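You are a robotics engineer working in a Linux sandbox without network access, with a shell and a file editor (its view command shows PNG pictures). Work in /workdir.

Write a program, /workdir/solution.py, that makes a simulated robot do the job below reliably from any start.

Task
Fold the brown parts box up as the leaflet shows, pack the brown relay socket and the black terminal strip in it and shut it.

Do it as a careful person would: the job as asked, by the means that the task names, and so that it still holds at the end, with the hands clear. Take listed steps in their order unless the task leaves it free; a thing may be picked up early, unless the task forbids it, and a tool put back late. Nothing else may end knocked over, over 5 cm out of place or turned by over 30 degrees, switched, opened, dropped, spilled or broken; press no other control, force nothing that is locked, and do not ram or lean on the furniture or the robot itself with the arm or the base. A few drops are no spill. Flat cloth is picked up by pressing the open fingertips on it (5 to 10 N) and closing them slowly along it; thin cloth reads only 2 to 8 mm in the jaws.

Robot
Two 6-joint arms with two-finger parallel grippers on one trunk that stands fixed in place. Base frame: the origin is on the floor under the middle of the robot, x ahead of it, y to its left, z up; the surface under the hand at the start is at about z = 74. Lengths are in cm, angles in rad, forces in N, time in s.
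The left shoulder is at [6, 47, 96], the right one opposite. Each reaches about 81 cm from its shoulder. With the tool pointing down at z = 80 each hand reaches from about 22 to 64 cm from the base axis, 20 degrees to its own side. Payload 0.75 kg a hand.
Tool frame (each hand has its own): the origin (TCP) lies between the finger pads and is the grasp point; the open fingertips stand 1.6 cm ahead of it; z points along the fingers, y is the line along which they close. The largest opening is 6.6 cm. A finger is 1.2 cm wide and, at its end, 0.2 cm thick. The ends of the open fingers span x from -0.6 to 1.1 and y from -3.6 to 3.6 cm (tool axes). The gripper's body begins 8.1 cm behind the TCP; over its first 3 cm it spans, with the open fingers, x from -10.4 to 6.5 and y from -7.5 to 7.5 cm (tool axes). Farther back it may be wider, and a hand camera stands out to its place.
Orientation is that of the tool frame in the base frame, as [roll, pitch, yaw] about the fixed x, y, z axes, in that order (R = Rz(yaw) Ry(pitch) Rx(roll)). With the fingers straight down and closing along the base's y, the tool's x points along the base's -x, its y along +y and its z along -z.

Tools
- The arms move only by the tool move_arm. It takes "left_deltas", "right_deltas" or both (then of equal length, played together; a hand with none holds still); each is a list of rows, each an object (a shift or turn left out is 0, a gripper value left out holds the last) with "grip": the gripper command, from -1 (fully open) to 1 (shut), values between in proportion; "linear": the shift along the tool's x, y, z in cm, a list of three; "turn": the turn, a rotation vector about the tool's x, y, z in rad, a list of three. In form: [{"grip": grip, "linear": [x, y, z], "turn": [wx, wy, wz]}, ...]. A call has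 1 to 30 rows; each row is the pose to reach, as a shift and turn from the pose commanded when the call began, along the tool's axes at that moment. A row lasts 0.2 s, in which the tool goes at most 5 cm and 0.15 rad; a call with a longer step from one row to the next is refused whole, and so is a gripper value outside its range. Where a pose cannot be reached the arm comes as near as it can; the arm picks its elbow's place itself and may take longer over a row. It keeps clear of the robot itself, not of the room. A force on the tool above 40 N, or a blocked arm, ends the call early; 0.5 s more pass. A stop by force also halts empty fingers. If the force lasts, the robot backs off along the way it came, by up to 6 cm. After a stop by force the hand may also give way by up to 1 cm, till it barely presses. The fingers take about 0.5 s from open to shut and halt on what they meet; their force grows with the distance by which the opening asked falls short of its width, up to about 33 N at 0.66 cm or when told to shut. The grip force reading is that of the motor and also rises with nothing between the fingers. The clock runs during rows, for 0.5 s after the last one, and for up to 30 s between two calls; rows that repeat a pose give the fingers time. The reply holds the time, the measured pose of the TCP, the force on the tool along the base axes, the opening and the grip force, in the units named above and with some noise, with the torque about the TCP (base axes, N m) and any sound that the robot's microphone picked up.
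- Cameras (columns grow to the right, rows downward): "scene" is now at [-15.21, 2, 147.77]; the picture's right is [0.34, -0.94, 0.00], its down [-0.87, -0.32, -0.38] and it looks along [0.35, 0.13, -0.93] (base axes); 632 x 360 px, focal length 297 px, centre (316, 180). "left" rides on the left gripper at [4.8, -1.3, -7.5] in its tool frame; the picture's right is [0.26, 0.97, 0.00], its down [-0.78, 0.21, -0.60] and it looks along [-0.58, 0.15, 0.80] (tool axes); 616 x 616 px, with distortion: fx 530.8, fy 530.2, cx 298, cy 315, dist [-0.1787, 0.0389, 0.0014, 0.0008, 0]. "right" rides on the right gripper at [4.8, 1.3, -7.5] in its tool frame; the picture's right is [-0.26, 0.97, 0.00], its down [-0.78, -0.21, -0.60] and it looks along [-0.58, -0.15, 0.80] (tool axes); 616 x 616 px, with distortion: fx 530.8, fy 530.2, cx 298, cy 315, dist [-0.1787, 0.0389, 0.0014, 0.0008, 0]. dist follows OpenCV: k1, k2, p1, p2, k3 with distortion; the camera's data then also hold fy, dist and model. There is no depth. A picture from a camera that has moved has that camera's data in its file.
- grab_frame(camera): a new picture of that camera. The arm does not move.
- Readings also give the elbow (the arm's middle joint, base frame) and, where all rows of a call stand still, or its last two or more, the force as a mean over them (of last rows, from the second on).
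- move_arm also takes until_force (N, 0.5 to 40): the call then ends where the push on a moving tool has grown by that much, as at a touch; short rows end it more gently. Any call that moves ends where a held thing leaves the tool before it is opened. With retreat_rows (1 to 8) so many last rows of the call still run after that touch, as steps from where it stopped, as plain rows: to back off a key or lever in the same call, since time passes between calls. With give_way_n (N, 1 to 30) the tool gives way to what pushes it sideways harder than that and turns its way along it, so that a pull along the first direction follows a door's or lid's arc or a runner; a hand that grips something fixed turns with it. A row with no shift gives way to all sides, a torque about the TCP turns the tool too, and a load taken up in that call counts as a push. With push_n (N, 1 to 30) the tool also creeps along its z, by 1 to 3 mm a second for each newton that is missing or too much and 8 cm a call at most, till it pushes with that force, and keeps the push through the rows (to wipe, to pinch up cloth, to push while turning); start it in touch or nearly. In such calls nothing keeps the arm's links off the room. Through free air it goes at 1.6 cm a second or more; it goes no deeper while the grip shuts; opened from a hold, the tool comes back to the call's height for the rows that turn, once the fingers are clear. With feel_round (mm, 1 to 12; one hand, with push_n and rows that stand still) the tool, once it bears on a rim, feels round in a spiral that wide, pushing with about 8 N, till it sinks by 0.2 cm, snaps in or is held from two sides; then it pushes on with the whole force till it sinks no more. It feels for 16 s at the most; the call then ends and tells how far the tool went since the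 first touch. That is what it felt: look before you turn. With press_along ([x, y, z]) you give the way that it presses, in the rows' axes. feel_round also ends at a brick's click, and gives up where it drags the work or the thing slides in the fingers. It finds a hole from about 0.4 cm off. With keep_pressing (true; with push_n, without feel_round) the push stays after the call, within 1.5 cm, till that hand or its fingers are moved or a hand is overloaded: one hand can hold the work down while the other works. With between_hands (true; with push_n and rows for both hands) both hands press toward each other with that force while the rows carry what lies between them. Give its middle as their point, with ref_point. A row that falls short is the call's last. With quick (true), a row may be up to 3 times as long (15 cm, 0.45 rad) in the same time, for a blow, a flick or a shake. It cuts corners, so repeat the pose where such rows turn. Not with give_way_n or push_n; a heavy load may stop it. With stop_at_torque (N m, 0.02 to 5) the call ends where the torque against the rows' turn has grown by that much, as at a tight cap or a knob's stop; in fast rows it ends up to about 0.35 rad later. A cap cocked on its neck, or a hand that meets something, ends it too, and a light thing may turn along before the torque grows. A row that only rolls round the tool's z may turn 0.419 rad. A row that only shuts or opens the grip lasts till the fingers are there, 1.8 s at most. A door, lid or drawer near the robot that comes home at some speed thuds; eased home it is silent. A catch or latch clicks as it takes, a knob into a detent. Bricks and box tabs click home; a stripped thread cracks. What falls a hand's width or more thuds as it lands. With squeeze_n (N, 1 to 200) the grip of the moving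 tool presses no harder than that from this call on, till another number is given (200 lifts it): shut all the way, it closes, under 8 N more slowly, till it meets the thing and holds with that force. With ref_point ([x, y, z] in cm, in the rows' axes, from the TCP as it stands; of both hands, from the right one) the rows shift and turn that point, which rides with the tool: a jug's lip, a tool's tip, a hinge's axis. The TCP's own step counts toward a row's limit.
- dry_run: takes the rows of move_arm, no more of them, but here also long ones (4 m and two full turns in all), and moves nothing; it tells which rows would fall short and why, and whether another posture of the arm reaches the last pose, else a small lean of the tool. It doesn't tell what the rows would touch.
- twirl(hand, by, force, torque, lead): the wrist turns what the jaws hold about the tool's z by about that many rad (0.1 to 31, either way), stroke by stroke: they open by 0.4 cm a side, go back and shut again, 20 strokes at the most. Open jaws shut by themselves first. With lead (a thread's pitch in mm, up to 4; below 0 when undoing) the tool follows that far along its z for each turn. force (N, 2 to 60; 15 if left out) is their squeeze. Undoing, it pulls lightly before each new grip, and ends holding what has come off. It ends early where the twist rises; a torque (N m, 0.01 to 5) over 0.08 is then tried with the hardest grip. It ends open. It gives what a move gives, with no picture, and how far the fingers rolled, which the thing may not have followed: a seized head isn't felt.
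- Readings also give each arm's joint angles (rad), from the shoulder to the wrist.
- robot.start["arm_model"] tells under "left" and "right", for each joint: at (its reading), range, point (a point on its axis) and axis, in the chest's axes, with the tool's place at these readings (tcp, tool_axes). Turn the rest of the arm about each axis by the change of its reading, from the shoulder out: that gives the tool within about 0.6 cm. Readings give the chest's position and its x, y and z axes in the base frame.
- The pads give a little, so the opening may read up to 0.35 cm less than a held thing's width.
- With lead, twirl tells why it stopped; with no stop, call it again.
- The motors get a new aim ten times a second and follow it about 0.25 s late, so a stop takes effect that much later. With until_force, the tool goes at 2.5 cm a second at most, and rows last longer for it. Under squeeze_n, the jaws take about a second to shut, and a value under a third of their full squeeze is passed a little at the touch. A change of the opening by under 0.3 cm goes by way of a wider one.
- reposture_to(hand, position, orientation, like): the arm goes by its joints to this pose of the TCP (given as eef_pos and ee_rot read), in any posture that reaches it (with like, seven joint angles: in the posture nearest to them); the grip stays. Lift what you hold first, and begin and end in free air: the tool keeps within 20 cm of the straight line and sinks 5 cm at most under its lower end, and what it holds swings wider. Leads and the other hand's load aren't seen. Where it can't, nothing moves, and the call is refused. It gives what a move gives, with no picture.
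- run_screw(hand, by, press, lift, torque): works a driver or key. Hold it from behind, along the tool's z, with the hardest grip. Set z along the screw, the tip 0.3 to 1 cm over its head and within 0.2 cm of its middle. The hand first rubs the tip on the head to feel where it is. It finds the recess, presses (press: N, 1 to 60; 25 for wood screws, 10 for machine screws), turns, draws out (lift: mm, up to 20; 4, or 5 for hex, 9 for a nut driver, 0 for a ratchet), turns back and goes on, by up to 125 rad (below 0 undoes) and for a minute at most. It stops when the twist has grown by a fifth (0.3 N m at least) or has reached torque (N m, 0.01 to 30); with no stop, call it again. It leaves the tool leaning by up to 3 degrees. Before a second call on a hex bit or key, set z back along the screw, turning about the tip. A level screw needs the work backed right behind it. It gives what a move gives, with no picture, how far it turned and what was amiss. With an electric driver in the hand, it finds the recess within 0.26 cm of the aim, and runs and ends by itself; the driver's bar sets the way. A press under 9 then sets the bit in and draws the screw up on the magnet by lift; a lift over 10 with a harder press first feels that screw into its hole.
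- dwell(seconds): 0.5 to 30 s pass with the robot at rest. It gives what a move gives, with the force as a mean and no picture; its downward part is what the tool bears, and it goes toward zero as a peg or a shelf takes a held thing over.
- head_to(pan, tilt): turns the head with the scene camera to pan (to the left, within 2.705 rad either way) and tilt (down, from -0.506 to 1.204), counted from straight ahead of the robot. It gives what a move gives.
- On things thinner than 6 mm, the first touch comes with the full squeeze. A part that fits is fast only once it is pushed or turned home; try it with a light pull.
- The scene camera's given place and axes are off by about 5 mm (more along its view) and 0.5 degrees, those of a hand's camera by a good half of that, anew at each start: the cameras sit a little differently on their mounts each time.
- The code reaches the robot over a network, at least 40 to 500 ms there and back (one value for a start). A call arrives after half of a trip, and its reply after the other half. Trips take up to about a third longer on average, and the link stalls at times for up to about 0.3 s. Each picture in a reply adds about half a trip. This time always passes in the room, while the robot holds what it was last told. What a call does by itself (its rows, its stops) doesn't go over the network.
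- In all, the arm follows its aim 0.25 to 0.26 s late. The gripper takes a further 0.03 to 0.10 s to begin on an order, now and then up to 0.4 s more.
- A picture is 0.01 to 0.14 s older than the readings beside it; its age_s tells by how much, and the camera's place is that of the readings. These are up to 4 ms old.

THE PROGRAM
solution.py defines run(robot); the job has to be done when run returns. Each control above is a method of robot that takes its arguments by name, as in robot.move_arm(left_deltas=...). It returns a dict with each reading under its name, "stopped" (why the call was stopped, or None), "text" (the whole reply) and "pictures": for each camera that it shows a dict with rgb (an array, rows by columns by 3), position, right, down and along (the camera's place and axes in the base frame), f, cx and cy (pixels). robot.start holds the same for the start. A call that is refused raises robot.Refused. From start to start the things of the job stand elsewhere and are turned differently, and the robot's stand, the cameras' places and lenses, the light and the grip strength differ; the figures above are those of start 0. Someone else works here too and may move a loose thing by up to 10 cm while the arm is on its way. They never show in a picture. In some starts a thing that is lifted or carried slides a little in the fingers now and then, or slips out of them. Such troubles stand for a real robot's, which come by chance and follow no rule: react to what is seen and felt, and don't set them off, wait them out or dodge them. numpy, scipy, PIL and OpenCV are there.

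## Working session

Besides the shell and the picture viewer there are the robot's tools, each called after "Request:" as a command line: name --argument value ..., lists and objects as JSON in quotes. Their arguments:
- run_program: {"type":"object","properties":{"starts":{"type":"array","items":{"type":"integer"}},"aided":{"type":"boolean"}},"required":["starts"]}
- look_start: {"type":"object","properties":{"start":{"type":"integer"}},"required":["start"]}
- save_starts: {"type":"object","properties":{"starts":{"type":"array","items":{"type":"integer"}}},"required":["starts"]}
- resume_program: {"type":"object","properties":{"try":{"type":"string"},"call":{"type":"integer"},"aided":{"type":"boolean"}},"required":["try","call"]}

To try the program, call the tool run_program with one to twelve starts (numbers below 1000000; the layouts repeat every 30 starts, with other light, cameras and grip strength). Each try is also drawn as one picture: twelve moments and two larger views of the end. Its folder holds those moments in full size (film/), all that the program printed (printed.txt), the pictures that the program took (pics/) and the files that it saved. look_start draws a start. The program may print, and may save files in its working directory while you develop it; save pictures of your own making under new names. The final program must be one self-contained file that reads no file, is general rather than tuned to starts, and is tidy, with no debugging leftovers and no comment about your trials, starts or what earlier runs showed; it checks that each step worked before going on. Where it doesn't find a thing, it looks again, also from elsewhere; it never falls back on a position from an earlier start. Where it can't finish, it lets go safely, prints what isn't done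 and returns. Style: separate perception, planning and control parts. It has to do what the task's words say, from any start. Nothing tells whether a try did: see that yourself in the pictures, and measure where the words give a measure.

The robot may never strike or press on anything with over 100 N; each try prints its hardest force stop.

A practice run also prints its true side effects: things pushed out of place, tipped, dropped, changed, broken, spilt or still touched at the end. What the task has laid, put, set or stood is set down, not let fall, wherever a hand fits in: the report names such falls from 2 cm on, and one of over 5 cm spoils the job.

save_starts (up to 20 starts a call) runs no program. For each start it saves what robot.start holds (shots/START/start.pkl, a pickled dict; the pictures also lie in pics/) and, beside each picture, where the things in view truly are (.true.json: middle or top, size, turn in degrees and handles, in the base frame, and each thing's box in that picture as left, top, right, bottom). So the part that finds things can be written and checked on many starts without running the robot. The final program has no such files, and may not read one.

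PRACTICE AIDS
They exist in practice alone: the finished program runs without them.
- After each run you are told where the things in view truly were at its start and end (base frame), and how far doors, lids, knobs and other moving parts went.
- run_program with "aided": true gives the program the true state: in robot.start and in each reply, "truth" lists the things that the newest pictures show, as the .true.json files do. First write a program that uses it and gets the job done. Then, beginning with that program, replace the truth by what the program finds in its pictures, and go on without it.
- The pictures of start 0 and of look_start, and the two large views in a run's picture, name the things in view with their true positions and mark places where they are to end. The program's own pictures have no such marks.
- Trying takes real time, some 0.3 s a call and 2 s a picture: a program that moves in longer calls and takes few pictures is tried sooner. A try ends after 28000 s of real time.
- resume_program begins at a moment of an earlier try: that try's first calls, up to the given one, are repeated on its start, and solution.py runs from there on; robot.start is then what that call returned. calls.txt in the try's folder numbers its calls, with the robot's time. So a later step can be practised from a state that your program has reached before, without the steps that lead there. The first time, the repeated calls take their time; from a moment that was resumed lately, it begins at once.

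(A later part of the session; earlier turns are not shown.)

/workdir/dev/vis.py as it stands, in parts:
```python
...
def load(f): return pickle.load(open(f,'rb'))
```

View /workdir/tmp/s.png

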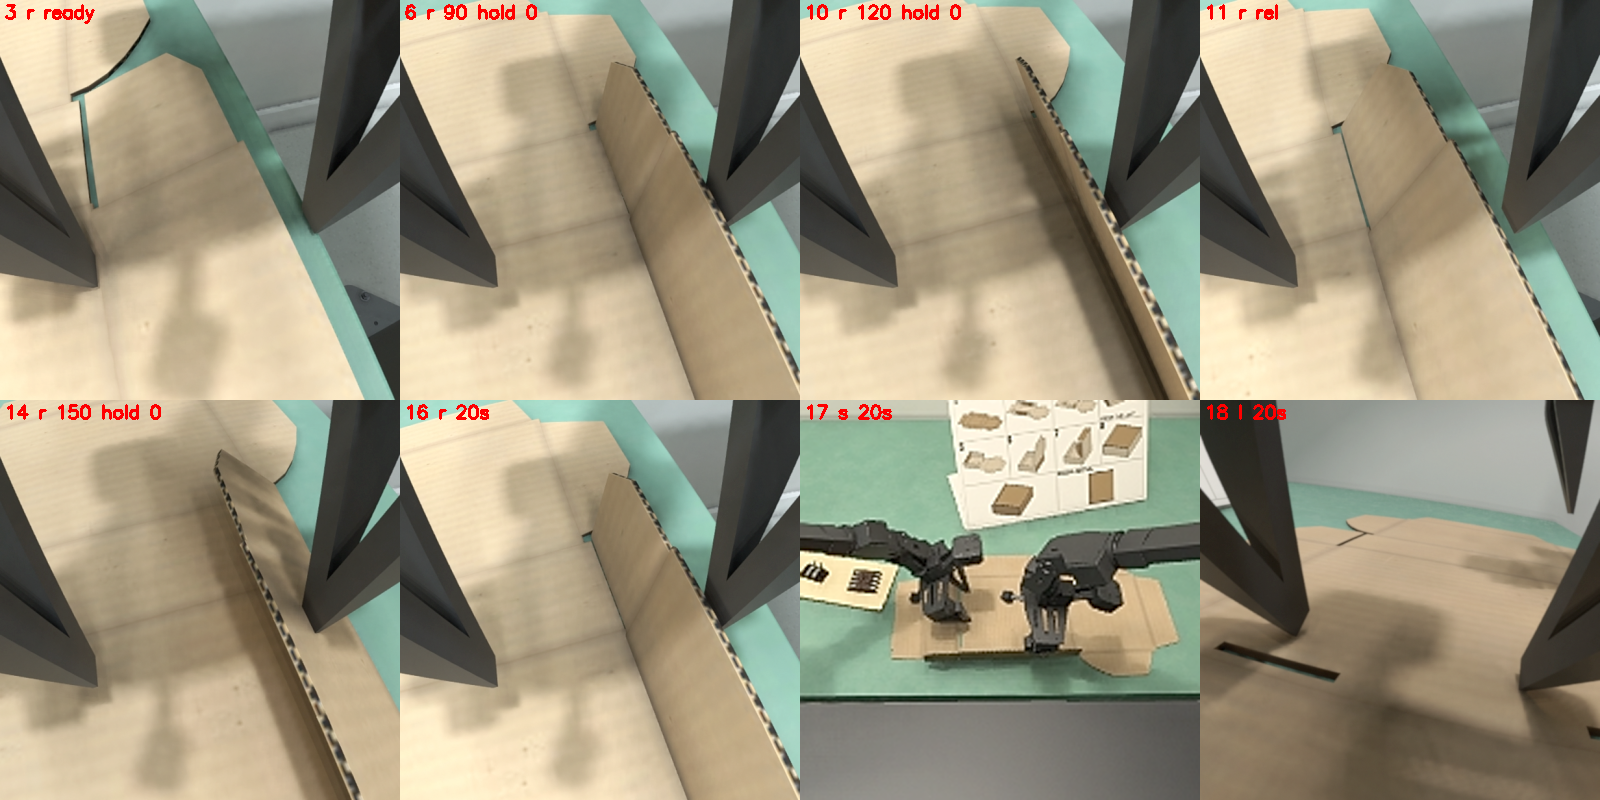

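```bash
cd /workdir; ls; ls dev; wc -l dev/*.py; cat dev/lib1.py
```

```text
dev
pics
runs
shots
solution.py
start0
tmp
a2.py
a3.py
a4.py
a5.py
dry.py
e1.py
e2.py
e3.py
e4.py
fit0.py
kin.py
lib0.py
lib1.py
show.py
vis.py
   18 dev/a2.py
   19 dev/a3.py
   28 dev/a4.py
   17 dev/a5.py
   35 dev/dry.py
   15 dev/e1.py
   28 dev/e2.py
   37 dev/e3.py
   15 dev/e4.py
   52 dev/fit0.py
   24 dev/kin.py
   59 dev/lib0.py
  122 dev/lib1.py
   23 dev/show.py
   15 dev/vis.py
  507 total
import numpy as np, cv2, math, json, pickle, os
from scipy.spatial.transform import Rotation as Rot
np.set_printoptions(precision=2,suppress=True,linewidth=200)
def unit(v):
    v=np.asarray(v,float); return v/np.linalg.norm(v)
def rotv(v): return Rot.from_rotvec(v).as_matrix()
def logr(R): return Rot.from_matrix(R).as_rotvec()
def Rz(a): return rotv([0,0,a])
def Ry(a): return rotv([0,a,0])
def Rx(a): return rotv([a,0,0])
rad=math.radians
DOWN=np.array([[-1,0,0],[0,1,0],[0,0,-1.]])
FAKE=False
UP=np.array([0,0,1.])
def frame(z,y):
    z=unit(z); y=np.asarray(y,float); y=unit(y-z*(y@z)); return np.column_stack([np.cross(y,z),y,z])
def rodr(a,t):
    x,y,z=a; c=math.cos(t); s=math.sin(t); C=1-c
    return np.array([[c+x*x*C,x*y*C-z*s,x*z*C+y*s],[y*x*C+z*s,c+y*y*C,y*z*C-x*s],[z*x*C-y*s,z*y*C+x*s,c+z*z*C]])
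J6=[0,1,3,4,5,6]
class Kin:
    def __init__(s,m,chest):
        s.q0=np.array(m['at'])[J6]; s.lim=np.array(m['range'])[J6]
        s.pt=np.array(m['point'])[J6]+chest; s.ax=np.array([unit(m['axis'][j]) for j in J6])
        s.p0=np.array(m['tcp'])+chest; u,_,v=np.linalg.svd(np.array(m['tool_axes']).T); s.R0=u@v
    def fk(s,q):
        R=np.eye(3); t=np.zeros(3); A=[];P=[]
        for i in range(6):
            A.append(R@s.ax[i]); P.append(R@s.pt[i]+t)
            r=rodr(s.ax[i],q[i]-s.q0[i]); t=t+R@(s.pt[i]-r@s.pt[i]); R=R@r
        p=R@s.p0+t; A=np.array(A); P=np.array(P)
        return p,R@s.R0,np.vstack([np.cross(A,p-P).T,A.T])
    def ik(s,p,R,q):
        q=np.array(q,float); W=np.array([1,1,1,20,20,20.])
        for i in range(60):
            a,B,J=s.fk(q); e=np.r_[p-a,logr(R@B.T)]*W
            if np.linalg.norm(e)<1e-3: break
            J=J*W[:,None]; d=np.linalg.solve(J.T@J+0.3*np.eye(6),J.T@e)
            q=np.clip(q+d*min(1,0.4/np.abs(d).max()),s.lim[:,0],s.lim[:,1])
        return q,np.linalg.norm(e)
LO=np.array([-3,-16,-9,-4,-4,-6])*1e-3; HI=np.array([3,9,10,4,2,6])*1e-3
KP=np.array([85,220,220,25,55,10])
def gap2grip(g): return float(np.clip(1-g/3.3,-1,1))
class Arm:
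    def __init__(s,b,h):
        s.b=b; s.h=h; st=b.r.start
        s.k=Kin(b.model[h],np.array([0,0,96.]))
        s.sync(); s.gap=6.6; s.F=np.zeros(3)
    def q(s): return np.array(s.b.last[s.h+'_joint angles'])[J6]
    def meas(s): return np.array(s.b.last[s.h+'_eef_pos'],float), Rot.from_euler('xyz',s.b.last[s.h+'_ee_rot']).as_matrix()
    def sync(s):
        s.cmd=s.meas(); s.des=s.meas(); s.qd=s.k.ik(*s.des,s.q())[0]; s.c=np.zeros(6)
    def path(s,ways,step=2.0,rstep=0.11,start=None):
        p0,R0,g0=start or (*s.des,s.gap); out=[]
        for w in ways:
            p=np.asarray(w[0],float); R=R0 if len(w)<2 or w[1] is None else w[1]; g=g0 if len(w)<3 or w[2] is None else w[2]
            r=logr(R0.T@R); n=max(1,math.ceil(max(np.linalg.norm(p-p0)/step,np.linalg.norm(r)/rstep,abs(g-g0)/2.2)-1e-6))
            for i in range(1,n+1): out.append((p0+(p-p0)*i/n,R0@rotv(r*i/n),g0+(g-g0)*i/n))
            p0,R0,g0=p,R,g
        return out
    def rows(s,P):
        out=[]; p0,R0=s.cmd
        for p,R,g in P:
            q,e=s.k.ik(p,R,s.qd)
            if e>0.05 or q[2]<0.15: raise RuntimeError(f'{s.h} unreachable {p} z={R[:,2]} q={q} e={e:.2f}')
            s.c=np.clip(s.c+3*(q-s.qd),LO,HI); s.qd=q
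            J=s.k.fk(q)[2]; s.dq=(J[:3].T@s.F+J[3:].T@np.cross(1.6*R[:,2],s.F))/100/KP*(not FAKE)
            pc,Rc,_=s.k.fk(q+s.c+s.dq)
            out.append(dict(grip=gap2grip(g),linear=[float(x) for x in R0.T@(pc-p0)],turn=[float(x) for x in logr(R0.T@Rc)]))
            s.cmd=(pc,Rc); s.des=(p,R); s.gap=g
        return out
    def go(s,*ways,step=2.5,rstep=0.11,hold=0,**kw):
        P=s.path(ways,step,rstep); return s.b.play({s:P+[P[-1]]*hold},**kw)
    def settle(s,n=3,tol=0.12):
        for i in range(n):
            p,R=s.meas()
            if np.linalg.norm(p-s.des[0])<tol: break
            d=s.qd-s.k.ik(p,R,s.q())[0]; e=s.c+d
            s.c=np.where(np.abs(d)<0.0008,s.c,np.where(d>0,np.maximum(e,HI*0.8),np.minimum(e,LO*0.8)))
            pc,Rc,_=s.k.fk(s.qd+s.c); p0,R0=s.cmd
            row=dict(grip=gap2grip(s.gap),linear=[float(x) for x in R0.T@(pc-p0)],turn=[float(x) for x in logr(R0.T@Rc)])
            s.b.last=s.b.r.move_arm(**{s.h+'_deltas':[row]}); s.cmd=(pc,Rc)
    def press(s,f):
        s.F=-UP*f; s.go((s.des[0],),hold=1)
        s.des=(s.des[0]*[1,1,0]+(s.des[0] if FAKE else s.meas()[0])*UP,s.des[1]); s.qd=s.k.ik(*s.des,s.qd)[0]; s.go((s.des[0],))
    def rep(s,tag=''):
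        p,R=s.meas(); L=s.b.last
        print(f"{tag} {s.h[0]} t{L['t']} p{p} e{p-s.des[0]} r{np.degrees(logr(R@s.des[1].T)).round(1)} F{L[s.h+'_wrist_force']} g{L[s.h+'_finger_gap']}")
SHORT={'right side':'sR','left side':'sL','right front ear':'eRF','left front ear':'eLF','right back ear':'eRB','left back ear':'eLB','front wall':'fw','wall top':'wt','inner wall':'iw','back wall':'bw','lid':'lid','right lid wing':'wR','left lid wing':'wL','lid flap':'fl'}
class Bot:
    def __init__(s,robot):
        s.r=robot; s.last=robot.start; s.model=robot.start['arm_model']
        s.L=Arm(s,'left'); s.R=Arm(s,'right'); s.n=0; s.T={}; s.log=[]
        s.take(robot.start)
    def take(s,r):
        t=r.get('truth'); t=t['things'] if isinstance(t,dict) else t or []
        for x in t: s.T[x['name']]=x
        return t
    def play(s,paths,**kw):
        n=max(len(v) for v in paths.values())
        for k in range(0,n,30):
            a={A.h+'_deltas':A.rows((P+[P[-1]]*(n-len(P)))[k:k+30]) for A,P in paths.items()}
            s.last=s.r.move_arm(**a,**kw)
            for A in paths: s.log.append((A.h,A.qd.copy(),A.c.copy(),A.k.ik(*A.meas(),A.q())[0]))
            extra=[l for l in s.last['text'].split('\n') if not l.startswith(('t:','left_','right_','chest','head','truth')) and 'joints allow' not in l]
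            if any(extra): print('  >>',' | '.join(extra)[:300])
            if s.last['stopped'] or 'out of reach' in s.last['text']:
                for A in paths: A.sync()
                break
        return s.last
    def pic(s,c,tag=None):
        r=s.r.grab_frame(camera=c); P=r['pictures'][c]; t=s.take(r)
        if tag is not None:
            s.n+=1
            pickle.dump({'pic':P,'truth':t,'tag':tag,'cam':c,'read':{k:v for k,v in s.last.items() if k not in('pictures','truth')}},open(f'p{s.n:03d}.pkl','wb'))
            o=' '.join(f"{SHORT[x['name'][16:]]}={x['now']:.0f}" for x in t if x['name'][16:] in SHORT and abs(x['now'])>1.5)
            bx=[x for x in t if x['name']=='brown parts box']
            print(f'#{s.n} {tag}:',o,*( [bx[0]['centre'],bx[0]['yaw'],bx[0]['tilt']] if bx else []))
        return P
    def box(s):
        t=s.T['brown parts box']; return np.array([t['centre'][0],t['centre'][1],74.]),Rz(rad(t['yaw']-90))
def tcp(tip,R,y=0.0,x=0.25): return np.asarray(tip,float)-R@np.array([x,y,1.6])
```

```bash
cd /workdir; cat dev/e3.py; cat dev/fit0.py; cat dev/dry.py; cat dev/show.py; ls start0 start0/pics
```

```text
def run(robot):
    b=Bot(robot); L,R=b.L,b.R
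    robot.head_to(pan=0,tilt=0.9)
    L.go(([30,35,100],DOWN))
    c,B=b.box(); U,W=B[:,0],B[:,1]
    X=lambda u,w,z: c+B@np.array([u,w,z])
    RR=rodr(U,-rad(2.6))@frame(-UP,-W)
    tip=lambda u,w,z,g=6.6: tcp(X(u,w,z),RR,y=-g/2)
    u0=0
    R.go((tip(u0,15.1,5),RR,6.6),squeeze_n=200); R.go((tip(u0,15.1,0.8),)); R.settle()
    R.go((tip(u0,15.1,0.2),),step=0.4); R.press(16)
    R.go((R.des[0],None,5.0),hold=0,squeeze_n=14); R.rep('sq')
    p0,R0=R.meas(); piv=p0+R0@[0.25,b.last['right_finger_gap']/2,1.6]; p0,R0=R.des
    def rot(a):
        T=rodr(U,rad(a)); return piv+T@(p0-piv),T@R0
    R.F=-UP*12
    R.go(*[rot(a) for a in np.linspace(0,42,12)[1:]]); R.rep('up'); b.pic('right','picked')
    assert FAKE or b.T['brown parts box right side']['now']>10
    R.F=UP*0; R.go((R.des[0]+0.5*UP,),(R.des[0]+1.5*UP,None,6.6),squeeze_n=200,hold=1); b.pic('right','rel')
    c,B=b.box(); U,W=B[:,0],B[:,1]; u0=-5.5
    R.go((tip(u0,15.6,7),RR))
    RL=rodr(W,rad(35))@frame(-UP,-W); print(RL[:,2],RL[:,0])
    L.go((tcp(X(5.5,-2,10),RL),RL,6.6)); L.go((tcp(X(5.5,-2,0.9),RL),)); L.settle()
    L.go((tcp(X(5.5,-2,0.5),RL),)); L.press(14); L.rep('hold')
    R.go((tip(u0,15.6,0.4),),step=1); R.settle(); b.pic('right','ready')
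    def arc(a):
        t=rad(a); r=5.65
        if a<=90: return tip(u0,9.15+r*math.cos(t)+0.15*math.sin(t),max(0.3,r*math.sin(t)-1.3))
        return tip(u0,9.15+4.35*math.cos(t)+0.15*math.sin(t),4.35*math.sin(t)+0.15-0.15*math.cos(t))
    a0=15
    for a1,hold in((60,0),(90,0),(90,10),(120,0),(120,10),(150,0)):
        R.go(*[(arc(a),) for a in np.arange(a0,a1+1,5)]); R.rep(a1)
        if hold: robot.dwell(seconds=hold)
        b.pic('right',f'{a1} hold {hold}')
        a0=max(15,a1-70)
        R.go(*[(arc(a)+W*0.3,) for a in np.arange(a1,a0-1,-10)]); b.pic('right','rel')
    robot.dwell(seconds=20); b.pic('right','20s'); b.pic('scene','20s'); b.pic('left','20s')
def project(P,X,C=None):
    pos,R=C if C is not None else cam_pose(P)
    Y=(np.asarray(X,float)-pos)@R
    z=np.maximum(Y[...,2],1e-3); x=Y[...,0]/z;y=Y[...,1]/z
    if 'dist' in P:
        k1,k2,p1,p2,k3=P['dist']; r2=np.minimum(x*x+y*y,1.5); d=1+k1*r2+k2*r2*r2+k3*r2**3
        x,y=x*d+2*p1*x*y+p2*(r2+2*x*x),y*d+p1*(r2+2*y*y)+2*p2*x*y
    return np.stack([P['cx']+P['f']*x,P['cy']+P.get('fy',P['f'])*y],-1)
def cam_pose(P):
    R=np.column_stack([P['right'],P['down'],P['along']]); u,_,v=np.linalg.svd(R)
    return np.array(P['position'],float),u@v
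def bil(I,uv):
    s=uv.shape[:-1]; uv=uv.reshape(-1,2)
    from scipy.ndimage import map_coordinates
    return map_coordinates(I,[uv[:,1],uv[:,0]],order=1,mode='constant',cval=np.nan).reshape(s)
HALF=[(19.25,0),(19.25,3.4),None,(19.25,6.8),(19.25,8.7),(13.8,8.95),None,(13.2,9.5),(13.2,13.55),(11.3,14.55),(7.4,14.55),None,(7.3,14.8),(-7.3,14.8),None,(-7.4,14.55),(-11.3,14.55),(-13.2,13.55),(-13.2,9.5),None,
 (-13.75,8.9),(-14.3,10.1),(-15.3,11.3),(-16.9,12.5),(-18.9,13.45),(-24.9,13.45),(-26.6,8.8),None,(-27.5,8.4),(-32.1,7.1),(-32.1,0),None,(7.3,3.2),(7.3,6.9),None,(6.85,6.9),(6.85,3.2)]
def outline(step=0.4,HALF=HALF):
    X=[];N=[];S=[]
    for k,(a,b) in enumerate(zip(HALF[:-1],HALF[1:])):
        if a is None or b is None: continue
        a=np.array(a);b=np.array(b);L=np.linalg.norm(b-a);d=(b-a)/L;n=np.array([d[1],-d[0]])
        if k>=len(HALF)-6: n=-n
        m=max(1,int(L/step))
        for t in (np.arange(m)+.5)/m:
            for sg in(1,-1): X.append((a+t*(b-a))*[1,sg]);N.append(n*[1,sg]);S.append(k)
    return np.array(X),np.array(N),np.array(S)
def box_R(yaw_deg):
    # columns: u (to front), w (u x ... ), z
    a=np.radians(yaw_deg-90); return Rz(a)
def fit_cam(P,c,R,C=None,HALF=HALF,ranges=(25,12,5,3)):
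    from scipy.optimize import least_squares
    rgb=P['rgb'].astype(np.float32); F=cv2.GaussianBlur((rgb[...,0]-rgb[...,1]),(0,0),0.8); V=cv2.GaussianBlur(rgb.max(2),(0,0),0.8)
    X,N,S=outline(0.3,HALF); X3=np.c_[X,np.zeros(len(X))]@R.T+[c[0],c[1],74.3]; N3=np.c_[N,np.zeros(len(N))]@R.T
    C0=C or cam_pose(P); x=np.zeros(6)
    cam=lambda x:(C0[0]+x[:3],rotv(x[3:])@C0[1])
    for rg in ranges:
        C=cam(x)
        Y=X3.copy(); Y[:,2]-=0.3*(((C[0]-X3)*N3).sum(1)>0)
        uv=project(P,Y,C); t=project(P,Y+0.05*np.cross([0,0,1],N3),C)-uv; t/=np.linalg.norm(t,axis=1)[:,None]+1e-9
        n=np.c_[t[:,1],-t[:,0]]; n*=np.sign(((project(P,Y+0.05*N3,C)-uv)*n).sum(1))[:,None]
        s=np.arange(-rg-3,rg+3.1,0.5); pts=uv[:,None]+s[None,:,None]*n[:,None]
        f=bil(F,pts);v=bil(V,pts)
        a,bb=f[:,:-12],f[:,12:]
        g=f[:,5:-7]-f[:,7:-5]; ok=(a>8)&(bb<-12)&(v[:,:-12]>60)&(v[:,12:]>50)
        g=np.where(ok&np.isfinite(g),g,0); k=g.argmax(1); good=g.max(1)>3
        kk=np.clip(k[:,None]+np.arange(-2,3),0,g.shape[1]-1); w=np.take_along_axis(g,kk,1)**2; d=(s[6:-6][kk]*w).sum(1)/(w.sum(1)+1e-9)
        tg=(uv+d[:,None]*n)[good]; ng=n[good]; Yg=Y[good]
        res=lambda x:np.r_[((project(P,Yg,cam(x))-tg)*ng).sum(1),x[:3]/1.0,x[3:]/0.1]
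        x=least_squares(res,x,loss='soft_l1',f_scale=max(0.5,rg/8),x_scale=[1,1,1,.03,.03,.03]).x
    r=res(x)[:-6]; scale=np.linalg.norm(project(P,Yg+0.05*N3[good],cam(x))-project(P,Yg,cam(x)),axis=1)/0.05
    return cam(x),r,S[good],-r/scale,tg
# offline stand-in: arm follows exactly; catches crashes and unreachable poses
import sys,pickle,json,numpy as np,os
src=open('/workdir/solution.py').read(); G={}; exec(src,G)
from scipy.spatial.transform import Rotation as Rot
n=sys.argv[1]; os.makedirs('/workdir/tmp/dry',exist_ok=True); os.chdir('/workdir/tmp/dry')
class Fake:
    class Refused(Exception): pass
    calls_fake=1
    def __init__(s):
        s.start=pickle.load(open(f'/workdir/shots/{n}/start.pkl','rb'))
        T={t['name']:t for c in('scene','right','left') for t in json.load(open(f'/workdir/shots/{n}/pics/000_{c}.true.json'))['things']}
        s.start['truth']=list(T.values()); s.cur=dict(s.start); s.K={h:G['Kin'](s.start['arm_model'][h],np.array([0,0,96.])) for h in('left','right')}; s.calls=0
    def move_arm(s,**kw):
        s.cur=dict(s.cur,text='',stopped=None); s.calls+=1
        for h in('left','right'):
            if h+'_deltas' not in kw: continue
            rows=kw[h+'_deltas']; assert len(rows)<=30
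            p0=np.array(s.cur[h+'_eef_pos']);R0=Rot.from_euler('xyz',s.cur[h+'_ee_rot']).as_matrix(); q=np.array(s.cur[h+'_joint angles'])[G['J6']]; pp,RR=p0,R0
            for r in rows:
                p=p0+R0@r['linear'];R=R0@G['rotv'](r['turn']); q,e=s.K[h].ik(p,R,q)
                assert np.linalg.norm(p-pp)<=5 and np.linalg.norm(G['logr'](RR.T@R))<=0.15,('step',np.linalg.norm(p-pp),np.linalg.norm(G['logr'](RR.T@R))); pp,RR=p,R
            p=p.copy(); s.cur[h+'_eef_pos']=list(p);s.cur[h+'_ee_rot']=list(Rot.from_matrix(R).as_euler('xyz'));s.cur[h+'_joint angles']=list(np.insert(q,2,0)); s.cur[h+'_finger_gap']=round((1-r['grip'])*3.3,2)
        s.cur['t']=round(s.cur['t']+0.2*len(rows)+0.6,1); return s.cur
    def grab_frame(s,camera): return s.start
    def head_to(s,**k): return s.cur
    def dwell(s,**k): return s.cur
f=Fake(); G['FAKE']=True
import io,contextlib
o=io.StringIO()
try:
    with contextlib.redirect_stdout(o): G['run'](f)
    print('dry ok t',f.cur['t'],'calls',f.calls)
except Exception:
    import traceback; print(o.getvalue()[-500:]); print(traceback.format_exc()[-700:])
if len(sys.argv)>2: print(o.getvalue())
import sys,glob,pickle,numpy as np,cv2
d=sorted(glob.glob('/workdir/runs/*'))[-1] if sys.argv[1]=='-' else glob.glob(f'/workdir/runs/{sys.argv[1]}*')[0]
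fs=sorted(glob.glob(d+'/p[0-9]*.pkl'))
if len(sys.argv)>2:
    ids=[]
    for a in sys.argv[2:]:
        ids+=list(range(int(a.split('-')[0]),int(a.split('-')[-1])+1))
    fs=[f for f in fs if int(f[-7:-4]) in ids]
S=400; ims=[]
sys.path.insert(0,'/workdir/dev'); from vis import project
for f in fs:
    D=pickle.load(open(f,'rb')); im=D['pic']['rgb']
    if D['cam']=='scene':
        t=[x for x in D['truth'] or [] if x['name'].startswith('brown parts box') and 'centre' in x]
        c=np.array(D['centre']) if 'centre' in D else np.mean([x['centre'] for x in t],0) if t else np.array([38,-10,74])
        u,v=project(D['pic'],c+[0,0,5]).astype(int); u=int(np.clip(u,90,632-90)); v=int(np.clip(v,90,270))
        im=cv2.resize(im[v-90:v+90,u-90:u+90],(S,S),interpolation=cv2.INTER_CUBIC)
    else: im=cv2.resize(np.rot90(im,2).copy(),(S,S),interpolation=cv2.INTER_AREA)
    im=(255*(im/255.)**0.8).astype(np.uint8).copy()
    cv2.putText(im,f"{int(f[-7:-4])} {D['cam'][0]} {D['tag']}",(4,18),0,0.6,(255,0,0),2); ims.append(im)
n=min(4,len(ims))
while len(ims)%n: ims.append(ims[0]*0)
cv2.imwrite('/workdir/tmp/s.png',np.vstack([np.hstack(ims[i:i+n]) for i in range(0,len(ims),n)])[...,::-1])
start0:
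pics

start0/pics:
000_left.json
000_left.png
000_right.json
000_right.png
000_scene.json
000_scene.png
```

View /workdir/start0/pics/000_scene.png

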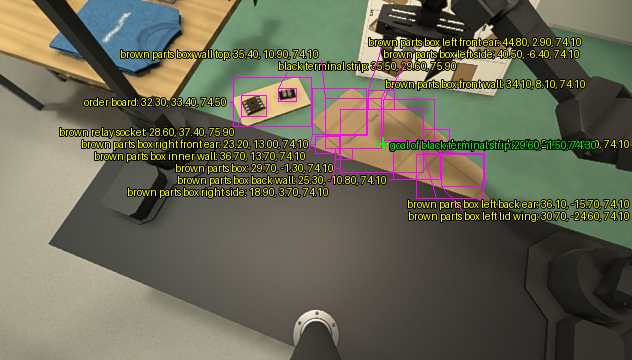

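```bash
cd /workdir; ls runs runs/012_start24; cat runs/012_start24/printed.txt | cut -c1-220 | tail -50; python3 -c "
import json
d=json.load(open('shots/24/pics/000_scene.true.json'))
for t in d['things']: print(json.dumps(t)[:420])
print([k for k in d])
"
```

```text
runs:
003_start27
004_start24
005_start24
006_start24
007_start26
008_start24
009_start24
010_start24
011_start24
012_start24

runs/012_start24:
calls.txt
film
film.png
p001.pkl
p002.pkl
p003.pkl
p004.pkl
p005.pkl
p006.pkl
p007.pkl
p008.pkl
p009.pkl
p010.pkl
p011.pkl
p012.pkl
p013.pkl
p014.pkl
p015.pkl
p016.pkl
p017.pkl
p018.pkl
pics
printed.txt
solution.py
sq r t18.1 p[27.32 -5.15 75.87] e[-0.02  0.21 -0.03] r[ 0.3 -0.   0.2] F[-2.1, -3.9, 20.6] g5.82
up r t21.5 p[28.78 -5.16 77.48] e[-0.32  0.14 -0.02] r[-0.5 -0.9  1.7] F[-8.9, -8.9, 19.4] g5.14
#1 picked: sR=40 [39.0, -4.6, 74.1] -178.0 0
#2 rel: sR=16 [39.4, -4.6, 74.1] -179.0 0
[ 0.01 -0.57 -0.82] [-0.01  0.82 -0.57]
hold l t35.2 p[41.25  1.78 76.21] e[-0.04  0.13 -0.01] r[0.2 0.3 0.1] F[-0.8, -0.6, 21.1] g6.59
#3 ready: sR=16 [39.3, -4.5, 74.1] -179.0 0
60 r t40.0 p[ 29.55 -10.3   79.02] e[-1.07  0.15 -0.32] r[-0.7  1.2  1.1] F[-5.0, -2.1, -3.6] g6.57
#4 60 hold 0: sR=39 [39.3, -4.5, 74.1] -179.0 0
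#5 rel: sR=18 [39.3, -4.5, 74.1] -179.0 0
90 r t45.7 p[32.42 -9.83 80.23] e[-1.01  0.57  0.13] r[0.3 0.4 1. ] F[-7.5, -4.1, 2.9] g6.57
#6 90 hold 0: sR=76 [39.4, -4.5, 74.1] -178.0 0
#7 rel: sR=36 [39.4, -4.5, 74.1] -178.0 0
90 r t51.9 p[32.48 -9.87 80.17] e[-0.95  0.53  0.07] r[0.3 0.2 0.8] F[-5.3, -2.6, 2.0] g6.57
#8 90 hold 10: sR=79 [39.4, -4.4, 74.1] -178.0 0
#9 rel: sR=45 [39.4, -4.4, 74.1] -178.0 0
120 r t69.9 p[34.91 -9.82 79.95] e[-0.71  0.54  0.21] r[0.2 0.2 0.6] F[-5.7, -4.8, 3.6] g6.57
#10 120 hold 0: sR=106 [39.4, -4.4, 74.1] -178.0 0
#11 rel: sR=53 [39.4, -4.4, 74.1] -178.0 0
120 r t76.1 p[35.3  -9.95 79.89] e[-0.32  0.41  0.15] r[0.3 0.4 0.6] F[-5.7, -5.3, 4.1] g6.57
#12 120 hold 10: sR=113 [39.4, -4.4, 74.1] -178.0 0
#13 rel: sR=66 [39.4, -4.4, 74.1] -178.0 0
150 r t94.1 p[36.66 -9.74 78.68] e[-0.61  0.59  0.48] r[0.2 0.3 0.8] F[-8.7, -6.1, 7.9] g6.57
#14 150 hold 0: sR=137 eRB=-4 eRF=-4 [39.4, -4.4, 74.1] -178.0 0
#15 rel: sR=73 [39.4, -4.4, 74.1] -178.0 0
#16 20s: sR=73 [39.4, -4.4, 74.1] -178.0 0
#17 20s: sR=73 [39.4, -4.4, 74.1] -178.0 0
#18 20s: sR=73 [39.4, -4.4, 74.1] -178.0 0
{"name": "brown parts box", "centre": [39.2, -4.7, 74.1], "size": [18.3, 15.3, 0.3], "yaw": -178.0, "tilt": 0, "foot_top_z": [74.0, 74.3], "box": [355, 223, 399, 275]}
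{"name": "brown relay socket", "centre": [46.5, 21.1, 75.9], "size": [4.7, 5.4, 1.8], "yaw": 173.0, "tilt": 0, "foot_top_z": [75.0, 76.7], "box": [313, 207, 329, 221]}
{"name": "brown parts box inside", "top": [39.2, -4.9, 74.3], "size": [15.6, 11.6], "yaw": -178.0}
{"name": "black terminal strip", "centre": [49.0, 31.2, 75.9], "size": [5.0, 3.5, 1.8], "yaw": -112.0, "tilt": 0, "foot_top_z": [75.0, 76.8], "box": [295, 199, 307, 209]}
{"name": "brown parts box inner wall", "centre": [38.6, 11.8, 74.1], "handles": [[38.6, 13.7, 74.1]], "moves": "turns", "axis": [1.0, 0.04, 0.0], "pivot": [38.7, 9.1, 74.1], "now": -0.0, "shut_open": [90.0, 0.0], "box": [325, 218, 347, 257]}
{"name": "brown parts box wall top", "centre": [38.7, 8.8, 74.1], "moves": "turns", "axis": [1.0, 0.04, 0.0], "pivot": [38.8, 8.4, 74.1], "now": -0.0, "shut_open": [90.0, 0.0], "box": [338, 221, 349, 258]}
{"name": "order board", "centre": [47.7, 26.5, 74.5], "size": [11.0, 21.0, 1.0], "yaw": 168.0, "tilt": 0, "foot_top_z": [74.0, 75.0], "box": [284, 194, 337, 229]}
{"name": "brown parts box front wall", "centre": [38.9, 5.7, 74.1], "moves": "turns", "axis": [1.0, 0.04, 0.0], "pivot": [39.0, 2.9, 74.1], "now": -0.0, "shut_open": [90.0, 0.0], "box": [340, 220, 362, 263]}
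{"name": "brown parts box right side", "centre": [27.3, -5.1, 74.1], "moves": "turns", "axis": [-0.04, 1.0, 0.0], "pivot": [30.1, -5.0, 74.1], "now": -0.0, "shut_open": [90.0, 0.0], "box": [353, 263, 397, 290]}
{"name": "brown parts box back wall", "centre": [39.6, -15.1, 74.1], "moves": "turns", "axis": [-1.0, -0.04, 0.0], "pivot": [39.5, -12.4, 74.1], "now": -0.0, "shut_open": [90.0, 0.0], "box": [398, 232, 415, 279]}
{"name": "brown parts box right front ear", "centre": [27.0, 5.1, 74.1], "handles": [[27.3, 7.4, 74.1]], "moves": "turns", "axis": [1.0, 0.04, 0.0], "pivot": [27.0, 2.2, 74.1], "now": -0.0, "shut_open": [90.0, 0.0], "box": [337, 259, 355, 277]}
{"name": "brown parts box right back ear", "centre": [27.7, -15.4, 74.1], "handles": [[28.2, -17.6, 74.1]], "moves": "turns", "axis": [-1.0, -0.04, 0.0], "pivot": [27.5, -12.5, 74.1], "now": 0.0, "shut_open": [90.0, 0.0], "box": [397, 275, 416, 293]}
{"name": "brown parts box left front ear", "centre": [50.8, 6.0, 74.1], "handles": [[49.6, 8.2, 74.1]], "moves": "turns", "axis": [1.0, 0.04, 0.0], "pivot": [50.9, 3.0, 74.1], "now": -0.0, "shut_open": [90.0, 0.0], "box": [349, 212, 364, 223]}
{"name": "brown parts box left side", "centre": [51.2, -4.3, 74.1], "moves": "turns", "axis": [0.04, -1.0, 0.0], "pivot": [48.4, -4.4, 74.1], "now": -0.0, "shut_open": [90.0, 0.0], "box": [363, 214, 399, 232]}
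{"name": "brown parts box left back ear", "centre": [51.5, -14.5, 74.1], "handles": [[50.5, -16.8, 74.1]], "moves": "turns", "axis": [-1.0, -0.04, 0.0], "pivot": [51.5, -11.6, 74.1], "now": 0.0, "shut_open": [90.0, 0.0], "box": [398, 222, 414, 235]}
{"name": "brown parts box lid", "centre": [40.0, -25.0, 74.1], "moves": "turns", "axis": [-1.0, -0.04, 0.0], "pivot": [39.7, -17.9, 74.1], "now": 0.0, "shut_open": [90.0, 0.0], "box": [414, 237, 460, 291]}
['time_s', 'things']
```

```bash
cd /workdir; ls -la tmp pics | head -60; cat runs/012_start24/calls.txt | head -20; cat dev/vis.py
```

```text
pics:
total 8
drwxr-xr-x 2 agent agent 4096 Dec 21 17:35 .
drwxr-xr-x 8 agent agent 4096 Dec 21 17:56 ..

tmp:
total 6944
drwxr-xr-x 3 agent agent    4096 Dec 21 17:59 .
drwxr-xr-x 8 agent agent    4096 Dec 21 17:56 ..
drwxr-xr-x 2 agent agent    4096 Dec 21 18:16 dry
-rw-r--r-- 1 agent agent 2447499 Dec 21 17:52 m0.png
-rw-r--r-- 1 agent agent 1358800 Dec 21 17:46 m1.png
-rw-r--r-- 1 agent agent 1826884 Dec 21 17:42 m2.png
-rw-r--r-- 1 agent agent 1455755 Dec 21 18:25 s.png
1 1.3 s head_to
2 3.5 s move_arm
3 7.1 s move_arm
4 8.1 s move_arm
5 8.9 s move_arm
6 9.7 s move_arm
7 10.7 s move_arm
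8 11.7 s move_arm
9 12.5 s move_arm
10 18.1 s move_arm
11 21.5 s move_arm
12 21.6 s grab_frame
13 22.8 s move_arm
14 22.9 s grab_frame
15 25.0 s move_arm
16 28.8 s move_arm
17 30.2 s move_arm
18 31.0 s move_arm
19 31.8 s move_arm
20 32.6 s move_arm
import numpy as np, cv2, pickle, json
def project(P,X):
    X=np.asarray(X,float)-np.array(P['position'])
    x=X@np.array(P['right']); y=X@np.array(P['down']); z=X@np.array(P['along'])
    x=x/z;y=y/z
    if 'dist' in P:
        k1,k2,p1,p2,k3=P['dist']; r2=x*x+y*y; d=1+k1*r2+k2*r2*r2+k3*r2**3
        x,y=x*d+2*p1*x*y+p2*(r2+2*x*x),y*d+p1*(r2+2*y*y)+2*p2*x*y
    return np.stack([P['cx']+P['f']*x,P['cy']+P.get('fy',P['f'])*y],-1)
def ortho(P,x0,x1,y0,y1,z=74.3,s=20):
    xs=np.arange(x1,x0,-1/s); ys=np.arange(y1,y0,-1/s)
    X,Y=np.meshgrid(xs,ys,indexing='ij')
    uv=project(P,np.stack([X,Y,X*0+z],-1)).astype(np.float32)
    return cv2.remap(P['rgb'],uv[...,0],uv[...,1],cv2.INTER_CUBIC)
def load(f): return pickle.load(open(f,'rb'))
```

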